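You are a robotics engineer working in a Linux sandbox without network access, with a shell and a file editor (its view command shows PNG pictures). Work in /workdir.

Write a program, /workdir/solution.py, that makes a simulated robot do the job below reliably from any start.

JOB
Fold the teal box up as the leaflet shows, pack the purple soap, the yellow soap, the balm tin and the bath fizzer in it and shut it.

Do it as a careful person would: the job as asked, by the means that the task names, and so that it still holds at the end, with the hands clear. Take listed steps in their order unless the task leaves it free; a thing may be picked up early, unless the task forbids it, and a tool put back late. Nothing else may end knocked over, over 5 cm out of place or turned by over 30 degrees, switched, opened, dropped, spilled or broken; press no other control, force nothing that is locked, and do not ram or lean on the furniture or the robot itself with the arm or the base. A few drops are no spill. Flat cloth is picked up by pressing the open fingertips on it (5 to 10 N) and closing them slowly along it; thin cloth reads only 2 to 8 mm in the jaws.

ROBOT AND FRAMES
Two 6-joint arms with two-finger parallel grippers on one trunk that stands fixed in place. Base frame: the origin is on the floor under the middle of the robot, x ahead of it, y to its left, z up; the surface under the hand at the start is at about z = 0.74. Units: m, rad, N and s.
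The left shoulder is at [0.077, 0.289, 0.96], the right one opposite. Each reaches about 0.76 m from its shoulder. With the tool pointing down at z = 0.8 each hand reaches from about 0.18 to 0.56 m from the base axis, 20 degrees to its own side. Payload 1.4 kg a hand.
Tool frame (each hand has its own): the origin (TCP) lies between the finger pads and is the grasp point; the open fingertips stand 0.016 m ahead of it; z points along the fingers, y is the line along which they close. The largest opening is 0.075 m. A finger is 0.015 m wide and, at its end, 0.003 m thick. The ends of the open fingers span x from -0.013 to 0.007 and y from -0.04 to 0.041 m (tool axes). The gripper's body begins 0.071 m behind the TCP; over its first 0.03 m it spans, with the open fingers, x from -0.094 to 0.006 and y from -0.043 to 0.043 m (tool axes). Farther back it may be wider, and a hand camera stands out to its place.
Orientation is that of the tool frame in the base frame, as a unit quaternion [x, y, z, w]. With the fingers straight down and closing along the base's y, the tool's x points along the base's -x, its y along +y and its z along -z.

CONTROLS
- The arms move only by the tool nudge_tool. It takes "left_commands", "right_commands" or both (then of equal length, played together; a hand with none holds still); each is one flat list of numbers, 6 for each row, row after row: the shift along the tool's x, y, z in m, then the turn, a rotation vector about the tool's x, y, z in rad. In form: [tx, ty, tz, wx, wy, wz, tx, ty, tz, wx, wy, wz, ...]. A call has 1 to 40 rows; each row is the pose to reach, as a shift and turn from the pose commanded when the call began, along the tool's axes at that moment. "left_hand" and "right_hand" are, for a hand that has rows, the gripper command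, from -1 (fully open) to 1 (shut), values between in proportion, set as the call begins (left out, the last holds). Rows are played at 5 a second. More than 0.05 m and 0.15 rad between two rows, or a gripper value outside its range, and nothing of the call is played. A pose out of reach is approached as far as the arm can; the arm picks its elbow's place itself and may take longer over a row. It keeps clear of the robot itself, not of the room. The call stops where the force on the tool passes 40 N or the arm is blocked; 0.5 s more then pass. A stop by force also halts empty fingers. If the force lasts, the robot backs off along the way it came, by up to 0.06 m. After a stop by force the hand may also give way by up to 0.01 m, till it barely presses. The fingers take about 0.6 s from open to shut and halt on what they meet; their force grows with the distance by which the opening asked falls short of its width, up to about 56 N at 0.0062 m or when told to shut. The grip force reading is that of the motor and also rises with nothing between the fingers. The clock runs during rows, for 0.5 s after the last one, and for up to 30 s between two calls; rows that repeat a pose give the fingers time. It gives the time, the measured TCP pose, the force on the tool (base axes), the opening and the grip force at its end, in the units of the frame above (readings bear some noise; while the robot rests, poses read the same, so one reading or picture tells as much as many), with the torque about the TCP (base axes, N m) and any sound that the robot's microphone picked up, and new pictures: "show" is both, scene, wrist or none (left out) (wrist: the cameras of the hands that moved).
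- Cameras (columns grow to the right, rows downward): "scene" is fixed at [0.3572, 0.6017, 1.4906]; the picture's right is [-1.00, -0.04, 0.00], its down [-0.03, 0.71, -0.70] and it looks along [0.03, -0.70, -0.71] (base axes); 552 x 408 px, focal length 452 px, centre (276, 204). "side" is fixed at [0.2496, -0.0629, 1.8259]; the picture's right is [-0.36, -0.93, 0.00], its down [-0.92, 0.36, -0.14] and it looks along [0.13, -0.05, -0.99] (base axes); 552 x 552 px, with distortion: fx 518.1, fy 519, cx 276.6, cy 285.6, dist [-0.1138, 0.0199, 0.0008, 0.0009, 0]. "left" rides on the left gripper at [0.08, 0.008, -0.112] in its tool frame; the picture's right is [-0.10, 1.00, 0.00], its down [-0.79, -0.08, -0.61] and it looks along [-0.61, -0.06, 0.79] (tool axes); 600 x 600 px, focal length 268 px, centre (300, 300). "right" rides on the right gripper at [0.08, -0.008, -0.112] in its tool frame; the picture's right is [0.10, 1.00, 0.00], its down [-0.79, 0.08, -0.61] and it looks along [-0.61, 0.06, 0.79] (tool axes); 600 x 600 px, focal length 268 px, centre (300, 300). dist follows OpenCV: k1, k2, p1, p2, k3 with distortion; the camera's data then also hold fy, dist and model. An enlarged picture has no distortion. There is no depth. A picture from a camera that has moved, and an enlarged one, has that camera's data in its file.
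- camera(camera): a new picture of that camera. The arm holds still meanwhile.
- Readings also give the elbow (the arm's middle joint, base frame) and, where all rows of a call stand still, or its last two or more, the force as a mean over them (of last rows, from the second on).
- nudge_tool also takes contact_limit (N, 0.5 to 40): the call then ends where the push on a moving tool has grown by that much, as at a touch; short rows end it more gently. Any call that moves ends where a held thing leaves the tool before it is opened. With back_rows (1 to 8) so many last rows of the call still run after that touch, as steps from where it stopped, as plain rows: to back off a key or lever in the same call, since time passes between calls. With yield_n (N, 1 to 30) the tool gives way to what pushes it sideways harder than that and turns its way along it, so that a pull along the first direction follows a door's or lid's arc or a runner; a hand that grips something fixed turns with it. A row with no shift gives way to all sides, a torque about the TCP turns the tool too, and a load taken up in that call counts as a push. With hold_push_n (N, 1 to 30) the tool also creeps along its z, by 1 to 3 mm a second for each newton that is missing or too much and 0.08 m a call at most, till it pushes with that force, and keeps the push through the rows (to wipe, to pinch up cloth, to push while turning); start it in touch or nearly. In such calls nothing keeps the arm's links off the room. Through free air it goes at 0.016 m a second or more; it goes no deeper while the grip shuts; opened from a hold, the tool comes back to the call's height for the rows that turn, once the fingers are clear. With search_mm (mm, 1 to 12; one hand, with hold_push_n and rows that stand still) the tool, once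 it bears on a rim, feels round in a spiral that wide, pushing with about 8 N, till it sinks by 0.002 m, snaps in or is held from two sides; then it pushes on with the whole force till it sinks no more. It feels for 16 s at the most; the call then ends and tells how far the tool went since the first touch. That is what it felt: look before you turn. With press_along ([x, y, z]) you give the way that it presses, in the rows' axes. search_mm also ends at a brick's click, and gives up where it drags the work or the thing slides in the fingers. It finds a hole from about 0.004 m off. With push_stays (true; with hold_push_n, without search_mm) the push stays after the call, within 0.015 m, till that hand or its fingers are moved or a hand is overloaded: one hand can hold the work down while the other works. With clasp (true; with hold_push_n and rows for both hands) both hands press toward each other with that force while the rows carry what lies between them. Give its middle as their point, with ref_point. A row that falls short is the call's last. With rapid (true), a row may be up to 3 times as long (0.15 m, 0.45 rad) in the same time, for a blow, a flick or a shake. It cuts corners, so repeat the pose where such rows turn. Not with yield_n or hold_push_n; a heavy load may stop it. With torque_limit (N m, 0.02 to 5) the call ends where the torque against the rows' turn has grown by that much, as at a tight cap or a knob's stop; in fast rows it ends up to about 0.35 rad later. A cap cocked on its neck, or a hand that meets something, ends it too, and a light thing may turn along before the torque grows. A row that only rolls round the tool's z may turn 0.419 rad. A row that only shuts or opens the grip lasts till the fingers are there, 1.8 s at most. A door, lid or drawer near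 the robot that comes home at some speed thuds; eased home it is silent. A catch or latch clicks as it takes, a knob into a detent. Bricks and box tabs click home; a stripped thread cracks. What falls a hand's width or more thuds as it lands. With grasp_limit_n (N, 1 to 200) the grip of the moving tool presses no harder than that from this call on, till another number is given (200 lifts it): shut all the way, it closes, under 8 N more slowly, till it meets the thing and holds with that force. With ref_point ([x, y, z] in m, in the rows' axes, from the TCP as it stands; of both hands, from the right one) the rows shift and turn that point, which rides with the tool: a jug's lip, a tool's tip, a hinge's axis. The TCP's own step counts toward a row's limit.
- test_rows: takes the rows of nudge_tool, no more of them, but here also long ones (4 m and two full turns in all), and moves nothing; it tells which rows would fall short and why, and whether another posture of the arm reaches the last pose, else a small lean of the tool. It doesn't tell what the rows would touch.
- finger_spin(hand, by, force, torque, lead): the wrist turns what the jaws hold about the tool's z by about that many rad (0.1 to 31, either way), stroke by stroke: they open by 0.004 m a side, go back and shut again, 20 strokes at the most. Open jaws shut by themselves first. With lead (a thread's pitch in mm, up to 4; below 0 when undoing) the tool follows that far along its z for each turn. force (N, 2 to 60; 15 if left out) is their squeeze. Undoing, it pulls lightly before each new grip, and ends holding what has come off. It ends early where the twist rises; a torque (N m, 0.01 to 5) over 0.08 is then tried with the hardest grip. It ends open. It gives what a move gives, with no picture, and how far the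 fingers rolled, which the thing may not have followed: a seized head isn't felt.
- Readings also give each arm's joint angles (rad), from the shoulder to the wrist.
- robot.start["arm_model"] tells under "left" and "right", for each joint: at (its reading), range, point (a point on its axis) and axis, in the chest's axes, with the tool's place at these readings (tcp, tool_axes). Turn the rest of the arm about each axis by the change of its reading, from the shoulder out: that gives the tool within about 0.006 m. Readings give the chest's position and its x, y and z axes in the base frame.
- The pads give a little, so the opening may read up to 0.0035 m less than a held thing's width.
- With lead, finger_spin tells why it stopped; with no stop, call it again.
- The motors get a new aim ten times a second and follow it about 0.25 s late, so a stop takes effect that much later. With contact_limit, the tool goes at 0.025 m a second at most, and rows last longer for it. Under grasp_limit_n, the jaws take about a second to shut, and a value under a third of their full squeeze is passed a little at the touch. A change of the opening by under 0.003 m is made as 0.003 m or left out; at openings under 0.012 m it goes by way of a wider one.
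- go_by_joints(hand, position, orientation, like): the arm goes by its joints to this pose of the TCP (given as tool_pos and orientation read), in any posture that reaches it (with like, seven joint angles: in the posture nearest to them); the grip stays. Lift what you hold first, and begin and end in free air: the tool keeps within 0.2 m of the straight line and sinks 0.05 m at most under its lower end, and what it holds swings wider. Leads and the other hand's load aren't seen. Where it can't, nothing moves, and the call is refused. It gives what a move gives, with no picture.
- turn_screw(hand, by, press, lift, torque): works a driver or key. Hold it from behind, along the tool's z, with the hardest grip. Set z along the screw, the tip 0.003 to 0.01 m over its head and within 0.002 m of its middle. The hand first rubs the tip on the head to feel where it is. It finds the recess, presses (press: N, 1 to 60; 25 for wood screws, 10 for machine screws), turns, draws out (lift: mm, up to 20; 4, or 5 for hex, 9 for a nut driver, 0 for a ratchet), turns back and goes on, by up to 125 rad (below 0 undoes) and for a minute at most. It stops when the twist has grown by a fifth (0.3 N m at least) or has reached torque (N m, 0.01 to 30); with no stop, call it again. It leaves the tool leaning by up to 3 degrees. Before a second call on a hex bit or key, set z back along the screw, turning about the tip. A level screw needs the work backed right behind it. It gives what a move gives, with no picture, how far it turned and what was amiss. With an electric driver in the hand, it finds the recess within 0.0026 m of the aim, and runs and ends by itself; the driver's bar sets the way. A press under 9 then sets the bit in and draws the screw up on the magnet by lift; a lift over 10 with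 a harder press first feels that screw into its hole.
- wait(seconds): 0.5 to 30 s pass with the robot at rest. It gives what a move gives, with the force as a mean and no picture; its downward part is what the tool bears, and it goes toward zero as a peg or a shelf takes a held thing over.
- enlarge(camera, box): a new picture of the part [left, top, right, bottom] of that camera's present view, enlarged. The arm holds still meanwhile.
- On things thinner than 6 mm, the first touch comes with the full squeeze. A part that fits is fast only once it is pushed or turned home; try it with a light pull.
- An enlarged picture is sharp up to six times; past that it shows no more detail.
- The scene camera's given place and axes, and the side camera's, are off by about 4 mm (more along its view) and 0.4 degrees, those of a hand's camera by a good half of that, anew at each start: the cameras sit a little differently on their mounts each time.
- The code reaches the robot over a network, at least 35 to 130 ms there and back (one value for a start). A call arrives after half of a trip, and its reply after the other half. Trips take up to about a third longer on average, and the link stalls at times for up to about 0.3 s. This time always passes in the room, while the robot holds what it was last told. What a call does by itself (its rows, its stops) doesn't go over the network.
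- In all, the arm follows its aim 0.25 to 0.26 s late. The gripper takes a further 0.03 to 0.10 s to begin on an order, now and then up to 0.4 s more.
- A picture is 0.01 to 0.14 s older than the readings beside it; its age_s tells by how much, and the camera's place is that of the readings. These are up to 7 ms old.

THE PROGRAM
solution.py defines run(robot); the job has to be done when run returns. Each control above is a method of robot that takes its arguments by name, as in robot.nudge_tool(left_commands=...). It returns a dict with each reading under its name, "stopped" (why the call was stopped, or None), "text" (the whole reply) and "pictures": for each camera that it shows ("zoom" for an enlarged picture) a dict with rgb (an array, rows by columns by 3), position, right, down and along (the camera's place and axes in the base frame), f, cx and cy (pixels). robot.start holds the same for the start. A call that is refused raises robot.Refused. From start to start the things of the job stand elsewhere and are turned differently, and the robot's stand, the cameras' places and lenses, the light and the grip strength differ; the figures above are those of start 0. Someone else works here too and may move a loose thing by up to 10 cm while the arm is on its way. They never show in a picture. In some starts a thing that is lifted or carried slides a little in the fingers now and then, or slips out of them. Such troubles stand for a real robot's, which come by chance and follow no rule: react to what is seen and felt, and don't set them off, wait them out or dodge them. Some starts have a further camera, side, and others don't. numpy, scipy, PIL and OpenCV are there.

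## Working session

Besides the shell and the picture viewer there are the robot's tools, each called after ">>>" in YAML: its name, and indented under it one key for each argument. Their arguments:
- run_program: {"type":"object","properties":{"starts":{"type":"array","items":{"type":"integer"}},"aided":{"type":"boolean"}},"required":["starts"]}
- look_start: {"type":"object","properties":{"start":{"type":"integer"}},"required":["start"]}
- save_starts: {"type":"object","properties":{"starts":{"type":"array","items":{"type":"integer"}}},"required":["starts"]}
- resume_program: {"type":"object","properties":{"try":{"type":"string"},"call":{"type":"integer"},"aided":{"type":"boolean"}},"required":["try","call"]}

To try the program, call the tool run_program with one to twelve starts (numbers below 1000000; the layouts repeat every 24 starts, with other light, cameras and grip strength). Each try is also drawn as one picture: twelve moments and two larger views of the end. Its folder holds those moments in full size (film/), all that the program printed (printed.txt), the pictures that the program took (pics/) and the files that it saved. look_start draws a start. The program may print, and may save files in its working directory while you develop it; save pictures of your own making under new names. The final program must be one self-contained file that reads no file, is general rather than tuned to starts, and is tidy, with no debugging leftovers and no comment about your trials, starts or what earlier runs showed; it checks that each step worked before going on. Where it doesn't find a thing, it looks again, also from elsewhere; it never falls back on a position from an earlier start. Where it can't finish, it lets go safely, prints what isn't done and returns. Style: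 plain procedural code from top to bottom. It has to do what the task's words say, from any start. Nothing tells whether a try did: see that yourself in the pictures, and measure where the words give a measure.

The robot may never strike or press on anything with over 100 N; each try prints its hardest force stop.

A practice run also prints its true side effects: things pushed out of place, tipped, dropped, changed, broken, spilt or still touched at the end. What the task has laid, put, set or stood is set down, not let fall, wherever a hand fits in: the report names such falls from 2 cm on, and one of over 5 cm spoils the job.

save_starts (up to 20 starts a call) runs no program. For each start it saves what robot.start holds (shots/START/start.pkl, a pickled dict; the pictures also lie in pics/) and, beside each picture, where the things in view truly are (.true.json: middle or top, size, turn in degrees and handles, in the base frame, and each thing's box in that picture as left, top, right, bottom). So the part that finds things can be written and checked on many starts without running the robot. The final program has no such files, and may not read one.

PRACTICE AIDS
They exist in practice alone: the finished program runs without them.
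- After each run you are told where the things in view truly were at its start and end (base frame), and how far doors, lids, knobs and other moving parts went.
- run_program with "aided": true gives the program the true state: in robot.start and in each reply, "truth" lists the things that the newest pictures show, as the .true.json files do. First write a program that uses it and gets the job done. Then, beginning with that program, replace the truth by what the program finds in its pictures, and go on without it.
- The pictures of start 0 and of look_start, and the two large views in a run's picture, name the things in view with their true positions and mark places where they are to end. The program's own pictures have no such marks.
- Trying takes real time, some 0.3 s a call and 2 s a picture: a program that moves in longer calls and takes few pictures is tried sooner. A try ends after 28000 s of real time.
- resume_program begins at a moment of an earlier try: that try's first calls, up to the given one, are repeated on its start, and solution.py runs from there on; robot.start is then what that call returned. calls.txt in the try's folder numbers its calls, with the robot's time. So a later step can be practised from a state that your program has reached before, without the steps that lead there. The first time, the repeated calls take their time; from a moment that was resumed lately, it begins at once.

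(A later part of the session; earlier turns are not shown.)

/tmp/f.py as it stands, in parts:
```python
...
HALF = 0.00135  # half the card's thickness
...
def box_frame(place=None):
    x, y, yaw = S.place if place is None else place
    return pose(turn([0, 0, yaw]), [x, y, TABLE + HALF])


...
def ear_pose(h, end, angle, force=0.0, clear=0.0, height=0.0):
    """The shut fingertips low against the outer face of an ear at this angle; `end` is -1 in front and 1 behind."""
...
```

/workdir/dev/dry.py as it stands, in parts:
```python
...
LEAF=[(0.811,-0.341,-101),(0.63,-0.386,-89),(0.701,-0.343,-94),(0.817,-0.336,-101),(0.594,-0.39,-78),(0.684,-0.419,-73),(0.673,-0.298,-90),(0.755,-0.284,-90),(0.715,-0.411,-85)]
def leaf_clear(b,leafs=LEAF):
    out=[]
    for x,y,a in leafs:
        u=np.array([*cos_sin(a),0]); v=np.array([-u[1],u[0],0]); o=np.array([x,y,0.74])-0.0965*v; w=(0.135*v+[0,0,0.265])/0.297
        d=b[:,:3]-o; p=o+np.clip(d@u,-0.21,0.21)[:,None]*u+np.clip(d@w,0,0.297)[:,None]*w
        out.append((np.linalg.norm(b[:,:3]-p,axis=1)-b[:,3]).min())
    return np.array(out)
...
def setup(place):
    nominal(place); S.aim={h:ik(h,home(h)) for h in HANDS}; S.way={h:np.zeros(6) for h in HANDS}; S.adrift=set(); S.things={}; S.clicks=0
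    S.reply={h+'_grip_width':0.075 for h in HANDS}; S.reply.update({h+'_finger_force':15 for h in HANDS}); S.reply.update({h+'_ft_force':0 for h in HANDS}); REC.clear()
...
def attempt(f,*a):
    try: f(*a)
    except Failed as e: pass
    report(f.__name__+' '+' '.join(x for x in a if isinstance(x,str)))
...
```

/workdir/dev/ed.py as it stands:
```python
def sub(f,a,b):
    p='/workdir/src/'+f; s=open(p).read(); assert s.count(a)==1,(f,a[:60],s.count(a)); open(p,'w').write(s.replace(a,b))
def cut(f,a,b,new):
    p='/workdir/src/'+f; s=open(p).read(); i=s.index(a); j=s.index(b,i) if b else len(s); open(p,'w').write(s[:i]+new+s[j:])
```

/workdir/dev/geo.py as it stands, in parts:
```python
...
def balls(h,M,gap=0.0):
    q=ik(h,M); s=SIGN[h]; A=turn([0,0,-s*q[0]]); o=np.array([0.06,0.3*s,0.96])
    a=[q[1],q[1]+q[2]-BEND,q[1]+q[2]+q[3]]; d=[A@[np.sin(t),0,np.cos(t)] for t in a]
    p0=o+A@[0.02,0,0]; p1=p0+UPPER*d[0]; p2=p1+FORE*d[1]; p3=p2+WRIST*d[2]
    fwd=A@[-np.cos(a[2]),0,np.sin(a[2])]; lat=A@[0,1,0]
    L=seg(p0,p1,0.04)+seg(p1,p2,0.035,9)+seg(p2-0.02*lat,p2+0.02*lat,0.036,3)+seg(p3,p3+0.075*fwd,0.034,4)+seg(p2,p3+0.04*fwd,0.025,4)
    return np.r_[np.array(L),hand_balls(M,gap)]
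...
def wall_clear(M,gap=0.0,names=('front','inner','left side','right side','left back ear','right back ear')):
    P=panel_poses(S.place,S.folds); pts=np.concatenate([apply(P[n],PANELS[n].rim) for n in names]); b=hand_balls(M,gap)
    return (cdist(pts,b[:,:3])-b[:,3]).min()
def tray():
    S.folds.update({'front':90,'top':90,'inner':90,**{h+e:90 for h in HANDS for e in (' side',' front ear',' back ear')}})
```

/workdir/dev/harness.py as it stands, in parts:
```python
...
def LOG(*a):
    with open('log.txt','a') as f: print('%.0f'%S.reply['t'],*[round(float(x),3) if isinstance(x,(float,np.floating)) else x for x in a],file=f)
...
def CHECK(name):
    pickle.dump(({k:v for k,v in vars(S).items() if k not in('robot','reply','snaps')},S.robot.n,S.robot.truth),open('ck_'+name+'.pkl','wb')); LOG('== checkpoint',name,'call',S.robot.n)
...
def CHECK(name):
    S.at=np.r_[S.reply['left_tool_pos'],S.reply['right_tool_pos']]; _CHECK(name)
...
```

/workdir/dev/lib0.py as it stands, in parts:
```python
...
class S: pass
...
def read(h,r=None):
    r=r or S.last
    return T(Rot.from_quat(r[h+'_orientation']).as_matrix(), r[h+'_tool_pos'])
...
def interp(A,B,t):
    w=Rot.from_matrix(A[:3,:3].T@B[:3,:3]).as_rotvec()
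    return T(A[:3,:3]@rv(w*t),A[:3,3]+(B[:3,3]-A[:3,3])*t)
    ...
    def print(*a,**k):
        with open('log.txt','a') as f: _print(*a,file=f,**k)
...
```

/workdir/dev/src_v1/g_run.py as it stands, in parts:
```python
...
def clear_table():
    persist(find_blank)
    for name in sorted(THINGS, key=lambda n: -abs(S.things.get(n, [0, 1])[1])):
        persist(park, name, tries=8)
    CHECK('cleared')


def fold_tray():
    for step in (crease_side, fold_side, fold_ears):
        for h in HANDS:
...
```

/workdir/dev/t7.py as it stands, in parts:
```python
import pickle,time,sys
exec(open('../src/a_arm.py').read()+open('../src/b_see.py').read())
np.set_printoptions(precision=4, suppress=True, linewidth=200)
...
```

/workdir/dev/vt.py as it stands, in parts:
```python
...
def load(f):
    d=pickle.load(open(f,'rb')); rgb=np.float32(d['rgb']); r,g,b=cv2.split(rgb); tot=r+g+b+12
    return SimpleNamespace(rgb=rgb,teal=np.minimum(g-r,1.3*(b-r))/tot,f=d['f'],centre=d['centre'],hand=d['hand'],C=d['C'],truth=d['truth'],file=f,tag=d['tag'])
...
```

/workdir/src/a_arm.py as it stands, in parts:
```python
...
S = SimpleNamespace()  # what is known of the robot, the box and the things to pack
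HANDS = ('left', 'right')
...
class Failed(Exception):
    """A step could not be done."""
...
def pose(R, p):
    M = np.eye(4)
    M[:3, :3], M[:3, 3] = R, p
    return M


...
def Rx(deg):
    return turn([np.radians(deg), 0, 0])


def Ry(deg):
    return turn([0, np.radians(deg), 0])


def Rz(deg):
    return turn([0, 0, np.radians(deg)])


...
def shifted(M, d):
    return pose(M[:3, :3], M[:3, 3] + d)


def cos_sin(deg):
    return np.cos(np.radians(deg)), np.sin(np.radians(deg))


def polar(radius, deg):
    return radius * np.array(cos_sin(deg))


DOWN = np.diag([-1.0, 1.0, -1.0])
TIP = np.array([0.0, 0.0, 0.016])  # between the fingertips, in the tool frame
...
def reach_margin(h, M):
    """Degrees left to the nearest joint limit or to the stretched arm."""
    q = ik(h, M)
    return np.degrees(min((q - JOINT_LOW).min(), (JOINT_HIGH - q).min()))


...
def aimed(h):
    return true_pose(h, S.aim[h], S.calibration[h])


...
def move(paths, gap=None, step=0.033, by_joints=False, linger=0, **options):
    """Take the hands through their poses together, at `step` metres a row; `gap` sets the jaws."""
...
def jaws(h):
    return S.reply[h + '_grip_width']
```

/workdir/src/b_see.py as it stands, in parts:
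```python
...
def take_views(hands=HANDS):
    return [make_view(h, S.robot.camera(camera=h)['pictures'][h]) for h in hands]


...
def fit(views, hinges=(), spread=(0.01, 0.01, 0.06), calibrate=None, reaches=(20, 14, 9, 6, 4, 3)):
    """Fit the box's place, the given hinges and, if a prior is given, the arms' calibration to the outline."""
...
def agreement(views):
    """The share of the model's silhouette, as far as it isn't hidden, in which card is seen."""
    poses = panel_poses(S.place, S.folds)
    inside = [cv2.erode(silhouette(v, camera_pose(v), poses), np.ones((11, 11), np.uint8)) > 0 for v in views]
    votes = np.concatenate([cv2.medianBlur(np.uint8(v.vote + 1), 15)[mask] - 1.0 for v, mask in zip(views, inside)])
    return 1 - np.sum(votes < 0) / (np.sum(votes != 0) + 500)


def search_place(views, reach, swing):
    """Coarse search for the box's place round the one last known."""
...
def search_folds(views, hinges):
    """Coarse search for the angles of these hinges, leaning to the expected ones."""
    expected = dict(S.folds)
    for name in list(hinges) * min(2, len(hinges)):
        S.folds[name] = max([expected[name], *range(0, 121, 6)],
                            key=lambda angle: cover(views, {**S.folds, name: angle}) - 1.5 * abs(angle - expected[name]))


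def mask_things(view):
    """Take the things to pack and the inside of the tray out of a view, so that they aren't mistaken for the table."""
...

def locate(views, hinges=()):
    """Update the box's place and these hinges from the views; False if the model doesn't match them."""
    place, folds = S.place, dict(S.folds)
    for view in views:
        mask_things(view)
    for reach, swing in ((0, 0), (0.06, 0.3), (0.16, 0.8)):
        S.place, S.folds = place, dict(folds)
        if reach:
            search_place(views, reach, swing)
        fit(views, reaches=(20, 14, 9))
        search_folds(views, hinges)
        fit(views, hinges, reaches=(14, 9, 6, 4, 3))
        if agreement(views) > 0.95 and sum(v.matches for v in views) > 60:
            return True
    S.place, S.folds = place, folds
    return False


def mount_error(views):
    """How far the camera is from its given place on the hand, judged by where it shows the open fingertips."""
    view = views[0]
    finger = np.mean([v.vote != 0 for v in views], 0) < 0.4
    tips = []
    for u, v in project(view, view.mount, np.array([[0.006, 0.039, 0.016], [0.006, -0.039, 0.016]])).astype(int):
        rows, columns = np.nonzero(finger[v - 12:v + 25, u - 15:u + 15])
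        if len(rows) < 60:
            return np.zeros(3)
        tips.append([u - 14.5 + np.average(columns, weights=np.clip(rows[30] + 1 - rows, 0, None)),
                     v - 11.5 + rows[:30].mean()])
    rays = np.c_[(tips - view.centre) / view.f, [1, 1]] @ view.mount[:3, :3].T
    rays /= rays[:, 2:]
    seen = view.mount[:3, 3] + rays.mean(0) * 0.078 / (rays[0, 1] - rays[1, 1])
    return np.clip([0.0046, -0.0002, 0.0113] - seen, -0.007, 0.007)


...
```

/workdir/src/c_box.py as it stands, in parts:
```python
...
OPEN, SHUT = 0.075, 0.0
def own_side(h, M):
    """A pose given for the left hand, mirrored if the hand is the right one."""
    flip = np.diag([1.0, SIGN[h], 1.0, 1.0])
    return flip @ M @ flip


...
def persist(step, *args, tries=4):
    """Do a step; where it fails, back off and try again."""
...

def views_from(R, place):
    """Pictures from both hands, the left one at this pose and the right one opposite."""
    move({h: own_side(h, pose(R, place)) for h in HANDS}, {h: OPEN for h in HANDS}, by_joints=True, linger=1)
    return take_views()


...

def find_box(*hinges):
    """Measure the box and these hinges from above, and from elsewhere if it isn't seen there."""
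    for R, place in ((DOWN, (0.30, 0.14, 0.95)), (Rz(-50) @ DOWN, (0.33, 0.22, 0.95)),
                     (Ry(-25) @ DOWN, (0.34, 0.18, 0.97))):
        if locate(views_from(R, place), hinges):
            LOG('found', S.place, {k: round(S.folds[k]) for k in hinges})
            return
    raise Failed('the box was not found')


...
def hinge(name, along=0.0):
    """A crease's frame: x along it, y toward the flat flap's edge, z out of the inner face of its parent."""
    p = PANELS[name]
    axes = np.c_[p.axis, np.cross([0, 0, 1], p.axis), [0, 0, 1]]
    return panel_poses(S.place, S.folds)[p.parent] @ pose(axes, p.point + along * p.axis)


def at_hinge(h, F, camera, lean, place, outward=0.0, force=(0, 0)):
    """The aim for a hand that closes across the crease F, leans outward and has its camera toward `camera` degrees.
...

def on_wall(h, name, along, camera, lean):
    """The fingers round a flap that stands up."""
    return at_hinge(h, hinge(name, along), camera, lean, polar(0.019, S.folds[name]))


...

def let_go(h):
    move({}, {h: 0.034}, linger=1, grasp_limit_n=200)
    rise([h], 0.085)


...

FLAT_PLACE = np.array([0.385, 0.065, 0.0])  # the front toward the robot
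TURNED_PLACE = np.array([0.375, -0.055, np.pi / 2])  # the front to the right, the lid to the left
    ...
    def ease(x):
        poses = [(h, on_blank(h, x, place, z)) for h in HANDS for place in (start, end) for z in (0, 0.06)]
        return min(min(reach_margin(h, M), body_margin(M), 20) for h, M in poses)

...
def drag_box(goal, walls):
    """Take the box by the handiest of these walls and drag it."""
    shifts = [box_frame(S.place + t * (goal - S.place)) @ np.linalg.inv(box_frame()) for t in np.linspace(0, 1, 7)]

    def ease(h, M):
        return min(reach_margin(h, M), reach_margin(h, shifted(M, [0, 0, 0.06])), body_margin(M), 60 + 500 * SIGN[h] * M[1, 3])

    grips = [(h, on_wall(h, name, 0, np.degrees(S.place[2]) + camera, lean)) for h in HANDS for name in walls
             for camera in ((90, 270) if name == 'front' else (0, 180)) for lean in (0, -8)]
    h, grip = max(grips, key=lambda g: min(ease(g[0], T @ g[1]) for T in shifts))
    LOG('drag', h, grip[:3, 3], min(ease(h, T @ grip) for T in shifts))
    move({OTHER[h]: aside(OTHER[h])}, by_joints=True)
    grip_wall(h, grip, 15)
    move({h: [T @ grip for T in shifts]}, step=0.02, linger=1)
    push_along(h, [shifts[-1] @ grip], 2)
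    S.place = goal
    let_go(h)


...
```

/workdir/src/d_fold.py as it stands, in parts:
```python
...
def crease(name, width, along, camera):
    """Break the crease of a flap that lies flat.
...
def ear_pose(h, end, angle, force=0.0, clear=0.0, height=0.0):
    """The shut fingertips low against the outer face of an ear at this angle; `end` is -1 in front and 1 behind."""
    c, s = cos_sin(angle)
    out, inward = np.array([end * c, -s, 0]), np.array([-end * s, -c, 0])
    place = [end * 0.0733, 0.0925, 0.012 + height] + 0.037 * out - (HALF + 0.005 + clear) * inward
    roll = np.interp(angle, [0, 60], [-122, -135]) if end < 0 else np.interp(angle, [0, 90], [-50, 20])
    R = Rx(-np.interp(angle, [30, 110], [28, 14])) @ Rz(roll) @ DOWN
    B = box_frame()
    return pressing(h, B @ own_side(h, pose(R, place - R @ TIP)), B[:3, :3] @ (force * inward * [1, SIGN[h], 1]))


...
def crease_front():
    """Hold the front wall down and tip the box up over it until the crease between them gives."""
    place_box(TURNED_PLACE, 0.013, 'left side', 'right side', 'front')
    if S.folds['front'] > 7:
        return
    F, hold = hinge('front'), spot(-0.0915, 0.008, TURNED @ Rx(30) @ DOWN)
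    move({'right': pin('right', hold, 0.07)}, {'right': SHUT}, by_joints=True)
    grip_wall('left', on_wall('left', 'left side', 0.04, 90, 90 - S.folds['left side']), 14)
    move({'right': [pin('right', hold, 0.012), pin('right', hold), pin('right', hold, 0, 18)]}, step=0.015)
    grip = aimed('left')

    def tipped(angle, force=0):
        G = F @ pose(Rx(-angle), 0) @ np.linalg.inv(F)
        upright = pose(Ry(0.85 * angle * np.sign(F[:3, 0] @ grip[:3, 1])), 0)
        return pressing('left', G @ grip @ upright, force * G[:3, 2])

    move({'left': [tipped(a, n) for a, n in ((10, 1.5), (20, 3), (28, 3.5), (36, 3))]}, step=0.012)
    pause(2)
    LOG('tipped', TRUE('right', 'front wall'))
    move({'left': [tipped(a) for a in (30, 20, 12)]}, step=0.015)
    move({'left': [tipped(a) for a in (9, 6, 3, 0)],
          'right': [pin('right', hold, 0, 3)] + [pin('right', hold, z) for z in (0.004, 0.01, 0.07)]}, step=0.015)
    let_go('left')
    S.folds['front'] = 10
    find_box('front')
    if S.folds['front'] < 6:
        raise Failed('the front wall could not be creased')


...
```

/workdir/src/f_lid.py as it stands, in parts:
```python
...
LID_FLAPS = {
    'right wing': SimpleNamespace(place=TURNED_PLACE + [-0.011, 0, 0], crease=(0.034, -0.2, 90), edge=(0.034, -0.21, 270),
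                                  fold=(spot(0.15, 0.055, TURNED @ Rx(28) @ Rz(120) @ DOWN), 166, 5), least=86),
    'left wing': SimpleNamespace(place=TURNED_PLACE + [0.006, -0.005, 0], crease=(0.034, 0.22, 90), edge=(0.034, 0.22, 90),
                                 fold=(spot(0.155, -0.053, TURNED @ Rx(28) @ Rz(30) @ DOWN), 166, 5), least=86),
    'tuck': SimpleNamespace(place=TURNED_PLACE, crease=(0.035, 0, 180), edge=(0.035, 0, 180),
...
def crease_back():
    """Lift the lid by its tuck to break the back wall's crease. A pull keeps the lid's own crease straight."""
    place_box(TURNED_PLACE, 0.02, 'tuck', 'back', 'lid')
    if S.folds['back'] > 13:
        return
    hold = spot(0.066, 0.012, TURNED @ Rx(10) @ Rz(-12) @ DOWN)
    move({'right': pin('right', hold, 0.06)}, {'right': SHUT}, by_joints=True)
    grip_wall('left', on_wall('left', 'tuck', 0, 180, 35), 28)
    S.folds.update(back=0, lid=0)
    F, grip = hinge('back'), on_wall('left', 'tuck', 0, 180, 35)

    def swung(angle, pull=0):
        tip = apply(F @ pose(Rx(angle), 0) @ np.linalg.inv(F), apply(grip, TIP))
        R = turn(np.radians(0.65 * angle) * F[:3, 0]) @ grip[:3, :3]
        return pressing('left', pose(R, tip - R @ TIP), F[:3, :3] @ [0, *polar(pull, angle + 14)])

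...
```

```bash
cd /workdir; cat dev/dry.py dev/layouts.py; head -30 dev/leaf.py; cat dev/ed.py; python3 dev/layouts.py | cut -c1-200
```

```text
exec(open('/workdir/dev/geo.py').read())
import traceback
LEAF=[(0.811,-0.341,-101),(0.63,-0.386,-89),(0.701,-0.343,-94),(0.817,-0.336,-101),(0.594,-0.39,-78),(0.684,-0.419,-73),(0.673,-0.298,-90),(0.755,-0.284,-90),(0.715,-0.411,-85)]
def leaf_clear(b,leafs=LEAF):
    out=[]
    for x,y,a in leafs:
        u=np.array([*cos_sin(a),0]); v=np.array([-u[1],u[0],0]); o=np.array([x,y,0.74])-0.0965*v; w=(0.135*v+[0,0,0.265])/0.297
        d=b[:,:3]-o; p=o+np.clip(d@u,-0.21,0.21)[:,None]*u+np.clip(d@w,0,0.297)[:,None]*w
        out.append((np.linalg.norm(b[:,:3]-p,axis=1)-b[:,3]).min())
    return np.array(out)
REC=[]
def TRUE(*a): pass
def ALL(*a): pass
def TELL(*a): pass
def TELL_LID(*a): pass
def CHECK(*a): pass
class R: pass
def setup(place):
    nominal(place); S.aim={h:ik(h,home(h)) for h in HANDS}; S.way={h:np.zeros(6) for h in HANDS}; S.adrift=set(); S.things={}; S.clicks=0
    S.reply={h+'_grip_width':0.075 for h in HANDS}; S.reply.update({h+'_finger_force':15 for h in HANDS}); S.reply.update({h+'_ft_force':0 for h in HANDS}); REC.clear()
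def reading(h): return fk(h,S.aim[h])
def pressing(h,M,force,point=TIP): return M
def play_rows(rows,gap,options):
    for h,g in gap.items(): S.reply[h+'_grip_width']=max(g,0.003) if g!=0.035 else 0.065
    st=[f for f in traceback.extract_stack() if f.name not in('move','play_rows','push_along','settle','rise')][-1]
    for row in zip(*rows.values()):
        for h,q in zip(rows,row): S.aim[h]=q
        REC.append((f'{st.name}:{st.lineno}',dict(S.aim),{h:jaws(h) for h in HANDS}))
def take_views(*a): return []
def locate(*a): return True
def pause(s): pass
def report(tag):
    m={}
    for w,q,g in REC:
        M={h:fk(h,q[h]) for h in HANDS}
        vals={'reach':min(np.degrees(min((q[h]-JOINT_LOW).min(),(JOINT_HIGH-q[h]).min())) for h in HANDS),
              'arms':1000*clearance(M['left'],M['right'],round(g['left'],2),round(g['right'],2)),
              'body':1000*min(body_clear(h,M[h],round(g[h],2)) for h in HANDS),
              'leaf':1000*min(leaf_clear(balls(h,M[h],round(g[h],2))).min() for h in HANDS)}
        for k,v in vals.items():
            if k not in m or v<m[k][0]: m[k]=(round(float(v)),w)
    print(f'{tag:28s}',' '.join(f'{k} {v[0]:4d} {v[1]:20s}' for k,v in m.items())); REC.clear()
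def attempt(f,*a):
    try: f(*a)
    except Failed as e: pass
    report(f.__name__+' '+' '.join(x for x in a if isinstance(x,str)))
FRONT=LID=()
import json,glob,pickle
L={}
for s in range(24):
    t={}
    for f in glob.glob(f'/workdir/shots/{s}/pics/*.true.json'):
        d=json.load(open(f))
        for x in (d if isinstance(d,list) else d.get('things',d)): t[x['name']]=x
    L[s]=t
if __name__=='__main__':
    print([n for n in L[12] if 'teal' not in n])
    for s,t in L.items():
        def f(n):
            if n not in t: return ' '*18
            c=t[n].get('centre') or t[n].get('top'); return '%5.2f %5.2f %4d |'%(c[0],c[1],t[n].get('yaw',0))
        leaf=[n for n in t if 'leaf' in n or 'sheet' in n]
        print('%2d'%s,*[f(n) for n in ['teal box','purple soap','balm tin','yellow soap','bath fizzer']+leaf[:1]],[n for n in t if 'teal' not in n and n not in('purple soap','balm tin','yellow soap','bath fizzer') and n not in leaf], len(glob.glob(f'/workdir/shots/{s}/pics/*.true.json')))
exec(open('/workdir/dev/geo.py').read())
from scipy.optimize import minimize
sys.path.insert(0,'/workdir/dev'); from layouts import L
def quad(x,m=0):
    u=np.array([*cos_sin(x[2]),0]); v=np.array([-u[1],u[0],0]); o=np.array([x[0],x[1],0.74])-0.0965*v; w=(0.135*v+[0,0,0.265])
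    return np.array([o-0.21*u,o+0.21*u,o+0.21*u+w,o-0.21*u+w])
def proj(p,X):
    R=np.array([p['right'],p['down'],p['along']]); d=(X-p['position'])@R.T
    if d[:,2].min()<0.05: return None
    K=np.array([[p['f'],0,p['cx']],[0,p.get('fy',p['f']),p['cy']],[0,0,1]])
    return cv2.projectPoints(d,np.zeros(3),np.zeros(3),K,np.array(p.get('dist',[0.]*5),float))[0][:,0]
out=[]
for s in range(24):
    st=pickle.load(open(f'/workdir/shots/{s}/start.pkl','rb')); V=[]
    for c in('scene','side'):
        p=st['pictures'][c]; im=np.float32(p['rgb']); r,g,b=cv2.split(im); tot=im.sum(2)+12
        teal=((g-r)/tot>0.05); white=(np.abs(r-b)/tot<0.075)&(g>0.8*np.percentile(g,90))
        big=cv2.dilate(cv2.morphologyEx(np.uint8(teal),cv2.MORPH_OPEN,np.ones((29,29))),np.ones((15,15)))>0
        near=cv2.dilate(np.uint8(teal&~big),np.ones((25,25)))>0
        wood=(r-b)/tot>0.11
        V.append((p,np.float32((white&near)|(teal&~big))-1.0*wood-0.25*(~near&(g>70))-0.5*big))
    def score(x):
        t=0
        for p,v in V:
            uv=proj(p,quad(x))
            if uv is None or np.abs(uv).max()>3000: continue
            m=np.zeros(v.shape,np.uint8); cv2.fillConvexPoly(m,np.int32(uv*16),1,shift=4); t+=v[m>0].sum()
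        return -t
    x=min(([a,b,c] for a in np.arange(0.55,0.9,0.05) for b in np.arange(-0.6,-0.05,0.05) for c in(-110,-90,-70)),key=score)
    for _ in range(2): x=minimize(score,x,method='Nelder-Mead',options=dict(initial_simplex=np.array(x)+np.r_[np.zeros((1,3)),np.diag([0.03,0.03,8])],xatol=1e-3)).x
def sub(f,a,b):
    p='/workdir/src/'+f; s=open(p).read(); assert s.count(a)==1,(f,a[:60],s.count(a)); open(p,'w').write(s.replace(a,b))
def cut(f,a,b,new):
    p='/workdir/src/'+f; s=open(p).read(); i=s.index(a); j=s.index(b,i) if b else len(s); open(p,'w').write(s[:i]+new+s[j:])
['purple soap', 'yellow soap', 'balm tin', 'bath fizzer']
 0  0.39  0.01 -111 |  0.43  0.18  137 |  0.24  0.23  130 |  0.25 -0.27 -175 |  0.49 -0.27  159 | [] 4
 1  0.42  0.08  -86 |  0.52  0.27    9 |  0.34  0.29  -80 |  0.41 -0.38  153 |  0.62 -0.14  -24 | [] 4
 2  0.34  0.04  -92 |  0.29  0.37 -171 |  0.49  0.25 -131 |  0.24 -0.25  -47 |  0.36 -0.21 -140 | [] 4
 3  0.39  0.05  -48 |  0.44  0.32  -97 |  0.27  0.35  -93 |  0.38 -0.25  100 |  0.50 -0.26 -157 | [] 4
 4  0.46 -0.06 -102 |  0.37  0.29   32 |  0.61  0.09  100 |  0.52 -0.26 -139 |  0.49 -0.42   87 | [] 4
 5  0.31  0.04 -113 |  0.26  0.31  -16 |  0.51  0.14   39 |  0.24 -0.38   60 |  0.23 -0.25  128 | [] 4
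 6  0.44 -0.01  -96 |  0.41  0.21  -13 |  0.59  0.20   30 |  0.42 -0.25  -63 |  0.31 -0.25   74 | [] 4
 7  0.34 -0.02 -121 |  0.29  0.19  -87 |  0.44  0.22 -100 |  0.47 -0.31  113 |  0.37 -0.28   64 | [] 4
 8  0.38  0.05  -90 |  0.28  0.38  131 |  0.34  0.26   87 |  0.31 -0.12   79 |  0.25 -0.20   98 | [] 4
 9  0.34  0.03  -99 |  0.29  0.33 -101 |  0.31  0.23  -78 |  0.37 -0.21  -84 |  0.49 -0.16   17 | [] 4
10  0.43  0.08  -94 |  0.53  0.32 -108 |  0.38  0.33  -15 |  0.51 -0.26  133 |  0.49 -0.11   73 | [] 4
11  0.41  0.03 -126 |  0.37  0.39  -16 |  0.33  0.27 -158 |  0.26 -0.21   79 |  0.43 -0.18  -51 | [] 4
12  0.40 -0.11  -92 |  0.37  0.14 -145 |  0.46  0.10  163 |  0.51 -0.30    7 |  0.25 -0.31  136 | [] 4
13  0.44 -0.09  -87 |  0.44  0.17  -26 |  0.67  0.16   65 |  0.44 -0.32   88 |  0.38 -0.40  -91 | [] 4
14  0.53  0.01   72 |  0.45  0.30 -144 |  0.58  0.20 -158 |  0.29 -0.19  176 |  0.50 -0.20   80 | [] 4
15  0.31 -0.08  -82 |  0.37  0.19 -121 |  0.42  0.28   32 |  0.32 -0.29   60 |  0.27 -0.44  140 | [] 4
16  0.45 -0.14 -100 |  0.57  0.19   80 |  0.47  0.09  -99 |  0.46 -0.35 -158 |  0.45 -0.51   76 | [] 4
17  0.33 -0.13  -67 |  0.24  0.11 -143 |  0.40  0.20  -34 |  0.32 -0.41  -83 |  0.47 -0.37 -128 | [] 4
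18  0.35  0.09  -81 |  0.41  0.44   -5 |  0.39  0.37  179 |  0.31 -0.10   -9 |  0.45 -0.19   85 | [] 4
19  0.44  0.03  -71 |  0.31  0.28  -89 |  0.49  0.28   23 |  0.35 -0.22  142 |  0.46 -0.19  118 | [] 4
20  0.36 -0.08  -95 |  0.26  0.13   87 |  0.49  0.14 -172 |  0.46 -0.25  -81 |  0.55 -0.29 -144 | [] 4
21  0.32  0.10  -52 |  0.25  0.32   91 |  0.45  0.44  -12 |  0.48 -0.16 -135 |  0.37 -0.17 -153 | [] 4
22  0.49 -0.04   95 |  0.31  0.17  -86 |  0.23  0.15 -123 |  0.30 -0.37   18 |  0.56 -0.27   70 | [] 4
23  0.40  0.15  -91 |  0.28  0.38   52 |  0.38  0.37  -11 |  0.43 -0.12    0 |  0.30 -0.16  -36 | [] 4
```

```bash
cd /workdir; cat > /tmp/a.py <<'E'
exec(open('/workdir/dev/dry.py').read())
LF=[tuple(x) for x in pickle.load(open('/workdir/dev/leaf.pkl','rb'))]
for i,(x,y,a) in enumerate(LF):
    u=np.array(cos_sin(a)); v=np.array([-u[1],u[0]]); c=np.array([x,y])-0.0965*v-0.21*u
    print(i,np.round([x,y,a],3),c.round(3))
setup([0.386,0.056,0.07])
for end in (1,-1):
  for ang,cl,hh in ((0,0.02,0.06),(0,0.02,0),(25,0,0),(55,0,0),(85,0,0),(115,0,0),(138,0,0)):
    M=ear_pose('right',end,ang,0,cl,hh); b=balls('right',M); c=leaf_clear(b,LF); 
    k=c.argmin(); j=[leaf_clear(b[i:i+1],[LF[k]])[0] for i in range(len(b))]
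    print(end,ang,np.sort(1000*c)[:4].round(),np.argsort(c)[:4],int(np.argmin(j)),b[np.argmin(j)],round(reach_margin('right',M)))
E
python3 /tmp/a.py
```

```text
0 [   0.752   -0.378 -106.88 ] [ 0.72  -0.149]
1 [   0.82    -0.339 -101.525] [ 0.767 -0.114]
2 [  0.635  -0.39  -91.51 ] [ 0.544 -0.177]
3 [  0.716  -0.344 -93.075] [ 0.631 -0.13 ]
4 [   0.825   -0.336 -101.425] [ 0.772 -0.111]
5 [  0.599  -0.39  -78.465] [ 0.463 -0.203]
6 [  0.767  -0.407 -79.199] [ 0.633 -0.219]
7 [  0.686  -0.424 -73.588] [ 0.534 -0.25 ]
8 [  0.684  -0.291 -89.436] [ 0.585 -0.082]
9 [  0.757  -0.359 -99.248] [ 0.695 -0.136]
10 [  0.759  -0.286 -90.171] [ 0.663 -0.076]
11 [  0.722  -0.41  -86.436] [ 0.612 -0.206]
12 [   0.767   -0.437 -102.4  ] [ 0.718 -0.211]
13 [  0.7    -0.449 -75.   ] [ 0.553 -0.271]
14 [  0.727  -0.344 -88.696] [ 0.626 -0.136]
15 [  0.688  -0.417 -84.769] [ 0.573 -0.217]
16 [  0.827  -0.496 -90.683] [ 0.733 -0.284]
17 [  0.702  -0.477 -96.274] [ 0.629 -0.257]
18 [  0.685  -0.279 -87.617] [ 0.58  -0.073]
19 [  0.682  -0.413 -90.712] [ 0.588 -0.202]
20 [  0.758  -0.3   -91.283] [ 0.666 -0.088]
21 [  0.745  -0.258 -78.976] [ 0.611 -0.07 ]
22 [  0.768  -0.335 -90.222] [ 0.672 -0.125]
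23 [  0.638  -0.296 -82.366] [ 0.514 -0.1  ]
1 0 [ 3. 44. 63. 67.] [23  5 18  8] 21 [ 0.6051 -0.081   1.0022  0.034 ] 26
1 0 [-22.  32.  36.  40.] [23  5 18  8] 21 [ 0.6051 -0.081   0.9422  0.034 ] 32
1 25 [-0. 32. 40. 51.] [23 18  8  5] 20 [ 0.5882 -0.0615  0.9339  0.034 ] 22
1 55 [15. 30. 39. 54.] [23 18  8 21] 20 [ 0.5828 -0.0459  0.9306  0.034 ] 19
1 85 [ 9. 55. 60. 79.] [23 18  8 21] 31 [ 0.554  -0.0834  0.8441  0.006 ] 28
1 115 [25. 76. 82. 99.] [23 18  8  5] 26 [ 0.5297 -0.077   0.8266  0.006 ] 35
1 138 [32. 86. 92. 95.] [23 18  8  5] 26 [ 0.5168 -0.0847  0.8266  0.006 ] 39
-1 0 [164. 220. 232. 237.] [ 5 23  7  2] 65 [ 0.3381 -0.1934  0.8978  0.018 ] 35
-1 0 [137. 193. 208. 210.] [ 5 23  7  2] 65 [ 0.3381 -0.1934  0.8378  0.018 ] 34
-1 25 [141. 185. 208. 218.] [ 5 23  2  7] 65 [ 0.3426 -0.1527  0.84    0.018 ] 36
-1 55 [145. 174. 206. 223.] [ 5 23  2  7] 65 [ 0.3576 -0.1221  0.8516  0.018 ] 31
-1 85 [146. 162. 203. 222.] [ 5 23  2 18] 65 [ 0.3742 -0.1007  0.8616  0.018 ] 30
-1 115 [141. 148. 194. 208.] [ 5 23  2 18] 65 [ 0.393  -0.0909  0.8688  0.018 ] 29
-1 138 [127. 136. 180. 196.] [ 5 23  2 18] 65 [ 0.4068 -0.0967  0.8688  0.018 ] 27
```

```bash
cd /workdir; cat > dev/dryall.py <<'E'
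exec(open('/workdir/dev/dry.py').read())
LF=[tuple(x) for x in pickle.load(open('/workdir/dev/leaf.pkl','rb'))]
LEAF[:]=[LF[i] for i in (23,5,18,8,21,2)]
def place_box(*a,**k): pass
def felt(h,point=TIP): return np.zeros(3)
def where(h): return aimed(h)
S.failures=0; S.hardest=27
def go(d=(0,0,0),parts='flat turned lid'):
  if 'flat' in parts:
    setup(FLAT_PLACE+d)
    for h in HANDS: attempt(crease_side,h)
    for h in HANDS: attempt(fold_side,h)
    for h in HANDS: attempt(fold_ears,h)
  if 'turned' in parts:
    setup(FLAT_PLACE+d); S.folds.update({h+e:80 for h in HANDS for e in (' side',' front ear',' back ear')})
    attempt(drag_box,TURNED_PLACE+d,['left side','right side'])
    for f in (crease_front,crease_top,lock_front): attempt(f)
  if 'lid' in parts:
    setup(TURNED_PLACE+d); tray()
    for n in LID_FLAPS: attempt(fold_flap,n)
    attempt(crease_back); attempt(raise_lid); attempt(tuck_in)
if __name__=='__main__':
  go()
  setup(FLAT_PLACE)
  def calibrate(*a): return True
  def spot_things(v): return {}
  attempt(find_blank)
  attempt(find_thing,'x')
  def locate(*a): return False
  attempt(find_box)
E
python3 dev/dryall.py
```

```text
crease_side left             reach   17 crease:950           arms  173 crease:950           body  122 crease:962           leaf  145 crease:958          
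crease_side right            reach   18 crease:950           arms   79 crease:962           body  112 crease:962           leaf   92 crease:955          
fold_side left               reach   22 fold_over:985        arms   85 fold_over:1008       body  129 fold_over:985        leaf   72 fold_over:1014      
fold_side right              reach   43 fold_over:1014       arms   85 fold_over:1008       body  142 fold_over:1014       leaf   67 fold_over:995       
fold_ears left               reach   15 fold_ears:1068       arms   74 views_from:760       body   41 views_from:760       leaf   72 fold_ears:1074      
fold_ears right              reach   17 fold_ears:1063       arms   67 views_from:760       body   42 views_from:760       leaf  -10 fold_ears:1067      
drag_box                     reach   16 grip_wall:838        arms  141 drag_box:916         body  142 grip_wall:840        leaf   52 let_go:847          
crease_front                 reach   17 views_from:760       arms   36 crease_front:1107    body   71 crease_front:1107    leaf   28 crease_front:1111   
crease_top                   reach   17 views_from:760       arms   34 crease_top:1157      body  119 crease_top:1132      leaf   30 crease_top:1136     
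lock_front                   reach   20 roll_front:1177      arms   49 roll_front:1195      body  119 roll_front:1177      leaf   33 roll_front:1181     
fold_flap right wing         reach    3 fold_over:985        arms   79 fold_over:985        body   97 fold_over:1014       leaf  134 crease:955          
fold_flap left wing          reach   13 crease:950           arms   45 fold_over:1008       body   37 fold_over:986        leaf   81 fold_flap:1465      
fold_flap tuck               reach   18 crease:950           arms   54 fold_over:1008       body   85 crease:950           leaf   97 fold_flap:1465      
crease_back                  reach   15 crease_back:1487     arms   56 crease_back:1487     body  122 crease_back:1491     leaf  104 crease_back:1491    
raise_lid                    reach   18 raise_lid:1525       arms  124 raise_lid:1532       body  127 raise_lid:1525       leaf   17 raise_lid:1526      
tuck_in                      reach   12 tuck_in:1549         arms   46 tuck_in:1549         body  132 tuck_in:1566         leaf   43 tuck_in:1557        
find_blank                   reach   17 views_from:760       arms   89 views_from:760       body   55 views_from:760       leaf   38 views_from:760      
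find_thing x                 reach    9 views_from:760       arms   63 views_from:760       body  124 views_from:760       leaf   45 views_from:760      
find_box                     reach   17 views_from:760       arms  138 views_from:760       body  123 views_from:760       leaf  148 views_from:760      
```

```bash
cd /workdir; cat > /tmp/a.py <<'E'
exec(open('/workdir/dev/dryall.py').read().split("if __name__")[0])
def ear2(h,end,angle,tilt,roll,lean,clear=0.0,height=0.0):
    c, s = cos_sin(angle)
    out, inward = np.array([end * c, -s, 0]), np.array([-end * s, -c, 0])
    place = [end * 0.0733, 0.0925, 0.012 + height] + 0.037 * out - (HALF + 0.005 + clear) * inward
    R = Ry(-tilt)@Rx(-lean) @ Rz(roll) @ DOWN
    return box_frame() @ own_side(h, pose(R, place - R @ TIP))
for place in ([0.385,0.065,0],[0.375,0.078,0]):
  setup(place); print(place)
  for ang,cl,hh in ((0,0.02,0.06),(0,0.02,0),(0,0,0),(25,0,0),(55,0,0),(70,0,0),(85,0,0),(115,0,0),(138,0,0)):
    row=[]
    for T in ([0,0,0],[14,7,0],[20,10,0]):
        tilt=np.interp(ang,[0,45,90],T)
        M=ear2('right',1,ang,tilt,np.interp(ang,[0,90],[-50,20]),np.interp(ang,[30,110],[28,14]),cl,hh)
        ML=ear2('left',1,ang,tilt,np.interp(ang,[0,90],[-50,20]),np.interp(ang,[30,110],[28,14]),cl,hh)
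        S.folds.update({'right side':80,'right back ear':ang})
        row.append('leaf %3.0f reach %2.0f %2.0f ear %4.1f |'%(1000*leaf_clear(balls('right',M)).min(),reach_margin('right',M),reach_margin('left',ML),1000*wall_clear(M,0.0,('right back ear',))))
    print('%3d'%ang,cl,hh,*row)
E
python3 /tmp/a.py
```

```text
[0.385, 0.065, 0]
  0 0.02 0.06 leaf  17 reach 33 31 ear 36.2 | leaf  53 reach 58 55 ear 35.5 | leaf  61 reach 68 62 ear 35.3 |
  0 0.02 0 leaf -10 reach 41 40 ear 10.5 | leaf  29 reach 65 61 ear  9.1 | leaf  40 reach 70 62 ear  7.9 |
  0 0 0 leaf   3 reach 37 41 ear  0.1 | leaf  37 reach 62 62 ear  2.0 | leaf  45 reach 70 63 ear  2.2 |
 25 0 0 leaf   3 reach 31 40 ear  0.6 | leaf  26 reach 52 59 ear  1.9 | leaf  32 reach 59 63 ear  2.3 |
 55 0 0 leaf  16 reach 28 41 ear  0.4 | leaf  15 reach 41 51 ear  0.8 | leaf  17 reach 45 55 ear  1.0 |
 70 0 0 leaf  10 reach 31 42 ear -0.9 | leaf  13 reach 38 47 ear -1.2 | leaf  14 reach 40 50 ear -0.9 |
 85 0 0 leaf  14 reach 35 43 ear  1.0 | leaf  15 reach 36 45 ear  0.7 | leaf  15 reach 37 45 ear  0.5 |
115 0 0 leaf  33 reach 38 45 ear  1.8 | leaf  33 reach 38 45 ear  1.8 | leaf  33 reach 38 45 ear  1.8 |
138 0 0 leaf  42 reach 42 48 ear  1.2 | leaf  42 reach 42 48 ear  1.2 | leaf  42 reach 42 48 ear  1.2 |
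[0.375, 0.078, 0]
  0 0.02 0.06 leaf  29 reach 35 32 ear 36.2 | leaf  66 reach 59 56 ear 35.5 | leaf  76 reach 69 62 ear 35.3 |
  0 0.02 0 leaf   6 reach 44 42 ear 10.5 | leaf  42 reach 67 61 ear  9.1 | leaf  52 reach 71 62 ear  7.9 |
  0 0 0 leaf  22 reach 40 43 ear  0.1 | leaf  50 reach 64 62 ear  2.0 | leaf  58 reach 71 63 ear  2.2 |
 25 0 0 leaf  22 reach 34 42 ear  0.6 | leaf  42 reach 53 60 ear  1.9 | leaf  48 reach 60 62 ear  2.3 |
 55 0 0 leaf  28 reach 31 43 ear  0.4 | leaf  31 reach 43 52 ear  0.8 | leaf  33 reach 47 56 ear  1.0 |
 70 0 0 leaf  25 reach 33 44 ear -0.9 | leaf  28 reach 39 49 ear -1.2 | leaf  30 reach 42 51 ear -0.9 |
 85 0 0 leaf  30 reach 37 45 ear  1.0 | leaf  31 reach 38 46 ear  0.7 | leaf  31 reach 39 47 ear  0.5 |
115 0 0 leaf  48 reach 39 47 ear  1.8 | leaf  48 reach 39 47 ear  1.8 | leaf  48 reach 39 47 ear  1.8 |
138 0 0 leaf  55 reach 43 49 ear  1.2 | leaf  55 reach 43 49 ear  1.2 | leaf  55 reach 43 49 ear  1.2 |
```

```bash
cd /workdir; cp -r src dev/src_v2; python3 - <<'E'
exec(open('/workdir/dev/ed.py').read())
cut('b_see.py','def locate(','def mount_error','''def locate(views, hinges=()):
    """Update the box's place and these hinges from the views; False if the model doesn't match them."""
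    place, folds, fits = S.place, dict(S.folds), {}
    for view in views:
        mask_things(view)
    for reach, swing in ((0, 0), (0.06, 0.3), (0.16, 0.8)):
        S.place, S.folds = place, dict(folds)
        if reach:
            search_place(views, reach, swing)
        fit(views, reaches=(20, 14, 9))
        search_folds(views, hinges)
        fit(views, hinges, reaches=(14, 9, 6, 4, 3))
        share, matches = agreement(views), sum(v.matches for v in views)
        if share > 0.95 and matches > 60:
            fits[matches] = S.place, S.folds
            if share > 0.985:
                break
    S.place, S.folds = fits[max(fits)] if fits else (place, folds)
    return bool(fits)


''')
cut('c_box.py','def views_from(','def find_box','''def views_from(R, place, middle=0.0):
    """Pictures from both hands, the left one at this pose and the right one opposite, about the line y = `middle`."""
    move({h: shifted(own_side(h, pose(R, place)), [0, middle, 0]) for h in HANDS}, {h: OPEN for h in HANDS},
         by_joints=True, linger=1)
    return take_views()


def find_blank(middle):
    """Look at the flat box in postures like those of the work, calibrate on it and note the things in view."""
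    S.balance = {}
    views = [view for R, place in (
        (DOWN, (0.30, 0.14, 0.95)), (DOWN, (0.27, 0.13, 0.86)), (DOWN, (0.42, 0.13, 0.86)),
        (Rz(-90) @ DOWN, (0.38, 0.16, 0.86)), (Rx(-40) @ Rz(-90) @ DOWN, (0.40, 0.15, 0.86)),
        (Rx(-45) @ DOWN, (0.36, 0.15, 0.84)), (Ry(-30) @ DOWN, (0.38, 0.13, 0.93)),
        (Rz(25) @ DOWN, (0.31, 0.14, 0.88))) for view in views_from(R, place, middle)]
    if not any(calibrate(views, yaw) for yaw in (0, np.pi)):
        raise Failed('the flat box was not found')
    S.things.update(spot_things(views))


''')
cut('c_box.py','def on_wall(','def let_go','''def on_wall(h, name, along, camera, lean, radius=0.019):
    """The fingers round a flap that stands up, their tips this far from its crease."""
    return at_hinge(h, hinge(name, along), camera, lean, polar(radius, S.folds[name]))


def grip_wall(force, h, *wall):
    """Come down round such a flap and grip it."""
    move({h: on_wall(h, *wall, 0.08)}, {h: 0.034}, by_joints=True)
    move({h: on_wall(h, *wall)}, step=0.02)
    move({}, {h: SHUT}, linger=4, grasp_limit_n=force)
    LOG('gripped', jaws(h))
    if not 0.001 < jaws(h) < 0.014:
        raise Failed('the card is not between the fingers')


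''')
sub('c_box.py','''    grips = [(h, on_wall(h, name, 0, np.degrees(S.place[2]) + camera, lean)) for h in HANDS for name in walls
             for camera in ((90, 270) if name == 'front' else (0, 180)) for lean in (0, -8)]
    h, grip = max(grips, key=lambda g: min(ease(g[0], T @ g[1]) for T in shifts))
''','''    grips = [(h, name, 0, np.degrees(S.place[2]) + camera, lean) for h in HANDS for name in walls
             for camera in ((90, 270) if name == 'front' else (0, 180)) for lean in (0, -8)]
    best = max(grips, key=lambda g: min(ease(g[0], T @ on_wall(*g)) for T in shifts))
    h, grip = best[0], on_wall(*best)
''')
sub('c_box.py','grip_wall(h, grip, 15)','grip_wall(15, *best)')
sub('c_box.py','[0.385, 0.065, 0.0]','[0.38, 0.078, 0.0]')
sub('d_fold.py',"grip_wall('left', on_wall('left', 'left side', 0.04, 90, 90 - S.folds['left side']), 14)","grip_wall(14, 'left', 'left side', 0.04, 90, 90 - S.folds['left side'])")
sub('f_lid.py',"grip_wall('left', on_wall('left', 'tuck', 0, 180, 35), 28)","grip_wall(28, 'left', 'tuck', 0, 180, 35)")
sub('d_fold.py','''    roll = np.interp(angle, [0, 60], [-122, -135]) if end < 0 else np.interp(angle, [0, 90], [-50, 20])
    R = Rx(-np.interp(angle, [30, 110], [28, 14])) @ Rz(roll) @ DOWN
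''','''    roll = np.interp(angle, [0, 60], [-122, -135]) if end < 0 else np.interp(angle, [0, 90], [-50, 20])
    tilt = np.interp(angle, [0, 90], [16, 0]) * (end > 0)  # keeps the wrist off the leaflet
    R = Ry(-tilt) @ Rx(-np.interp(angle, [30, 110], [28, 14])) @ Rz(roll) @ DOWN
''')
sub('g_run.py','''    persist(find_blank)
''','''    """Move the things aside and the blank to where both hands see it well, and calibrate anew there."""
    persist(find_blank, 0)
''')
sub('g_run.py','''    CHECK('cleared')
''','''    CHECK('cleared')
    persist(place_box, FLAT_PLACE, 0.02)
    persist(find_blank, 0.06)
    CHECK('placed')
''')
E
python3 dev/dryall.py | cut -c1-150; python3 - <<'E'
exec(open('/workdir/dev/dryall.py').read().split("if __name__")[0])
def calibrate(*a): return True
def spot_things(v): return {}
for m in (0,0.04,0.06,0.078):
    setup(FLAT_PLACE); attempt(find_blank,m)
for d in ([0.018,0.018,0],[-0.018,0.018,0],[0.018,-0.018,0]): print(d); go(d,'flat')
E
```

```text
crease_side left             reach   17 crease:955           arms  173 crease:955           body  117 crease:967           leaf  158 crease:963       
crease_side right            reach   18 crease:955           arms   88 crease:967           body  107 crease:966           leaf  101 crease:960       
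fold_side left               reach   21 fold_over:990        arms   85 fold_over:1013       body  123 fold_over:990        leaf   82 fold_over:991    
fold_side right              reach   43 fold_over:1019       arms   85 fold_over:1013       body  137 fold_over:1019       leaf   71 fold_over:995    
fold_ears left               reach   12 fold_ears:1072       arms   76 views_from:763       body   36 views_from:763       leaf   82 fold_ears:1070   
fold_ears right              reach   17 fold_ears:1069       arms   66 views_from:763       body   37 views_from:763       leaf   24 fold_ears:1077   
drag_box                     reach   16 grip_wall:842        arms  127 grip_wall:843        body  137 drag_box:921         leaf   52 let_go:851       
crease_front                 reach   17 views_from:763       arms   36 crease_front:1113    body   66 grip_wall:842        leaf   28 crease_front:1117
crease_top                   reach   17 views_from:763       arms   34 crease_top:1163      body  119 crease_top:1138      leaf   30 crease_top:1142  
lock_front                   reach   20 roll_front:1183      arms   49 roll_front:1201      body  119 roll_front:1183      leaf   33 roll_front:1187  
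fold_flap right wing         reach    3 fold_over:990        arms   79 fold_over:990        body   97 fold_over:1019       leaf  134 crease:960       
fold_flap left wing          reach   13 crease:955           arms   45 fold_over:1013       body   37 fold_over:991        leaf   81 fold_flap:1471   
fold_flap tuck               reach   18 crease:955           arms   54 fold_over:1013       body   85 crease:955           leaf   97 fold_flap:1471   
crease_back                  reach   15 crease_back:1493     arms   56 crease_back:1493     body  122 crease_back:1497     leaf  104 crease_back:1497 
raise_lid                    reach   18 raise_lid:1531       arms  124 raise_lid:1538       body  127 raise_lid:1531       leaf   17 raise_lid:1532   
tuck_in                      reach   12 tuck_in:1555         arms   46 tuck_in:1555         body  132 tuck_in:1572         leaf   43 tuck_in:1563     
find_blank                   reach   17 views_from:763       arms   89 views_from:763       body   55 views_from:763       leaf   38 views_from:763      
find_blank                   reach   16 views_from:763       arms   89 views_from:763       body   55 views_from:763       leaf   54 views_from:763      
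find_blank                   reach   15 views_from:763       arms   89 views_from:763       body   55 views_from:763       leaf   59 views_from:763      
find_blank                   reach   14 views_from:763       arms   89 views_from:763       body   55 views_from:763       leaf   66 views_from:763      
[0.018, 0.018, 0]
crease_side left             reach   17 crease:955           arms  173 crease:955           body  135 crease:967           leaf  166 crease:963          
crease_side right            reach   18 crease:955           arms  115 crease:956           body  125 crease:967           leaf   89 crease:960          
fold_side left               reach   21 fold_over:990        arms   85 fold_over:1013       body  140 fold_over:990        leaf   81 fold_over:991       
fold_side right              reach   39 fold_over:1019       arms   85 fold_over:1013       body  155 fold_over:1019       leaf   56 fold_over:993       
fold_ears left               reach    5 fold_ears:1072       arms   76 fold_ears:1077       body   54 views_from:763       leaf   81 fold_ears:1070      
fold_ears right              reach   10 fold_ears:1077       arms   66 views_from:763       body   55 views_from:763       leaf   32 fold_ears:1073      
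[-0.018, 0.018, 0]
crease_side left             reach   17 crease:955           arms  173 crease:955           body   99 crease:967           leaf  174 crease:955          
crease_side right            reach   18 crease:955           arms   97 crease:967           body   89 crease:967           leaf  120 crease:960          
fold_side left               reach   21 fold_over:990        arms   85 fold_over:1013       body  105 fold_over:990        leaf  105 fold_over:990       
fold_side right              reach   44 fold_over:1019       arms   85 fold_over:1013       body  119 fold_over:1019       leaf   88 fold_over:993       
fold_ears left               reach    8 fold_ears:1073       arms   76 fold_ears:1077       body   19 views_from:763       leaf  106 fold_ears:1070      
fold_ears right              reach   17 fold_ears:1069       arms   65 views_from:763       body   21 views_from:763       leaf   49 fold_ears:1077      
[0.018, -0.018, 0]
crease_side left             reach   17 crease:955           arms  173 crease:955           body  135 crease:967           leaf  133 crease:963          
crease_side right            reach   17 crease:967           arms   84 crease:967           body  125 crease:966           leaf   80 crease:960          
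fold_side left               reach   20 fold_over:990        arms   85 fold_over:1013       body  142 fold_over:990        leaf   59 fold_over:991       
fold_side right              reach   41 fold_over:1019       arms   85 fold_over:1013       body  155 fold_over:1019       leaf   56 fold_over:991       
fold_ears left               reach   15 fold_ears:1074       arms   74 views_from:763       body   54 views_from:763       leaf   59 fold_ears:1070      
fold_ears right              reach   17 fold_ears:1069       arms   67 views_from:763       body   54 views_from:763       leaf    1 fold_ears:1077      Traceback (most recent call last):
  File "/workdir/dev/dryall.py", line 27, in <module>
    attempt(find_blank)
    ~~~~~~~^^^^^^^^^^^^
  File "<string>", line 44, in attempt
TypeError: find_blank() missing 1 required positional argument: 'middle'
```

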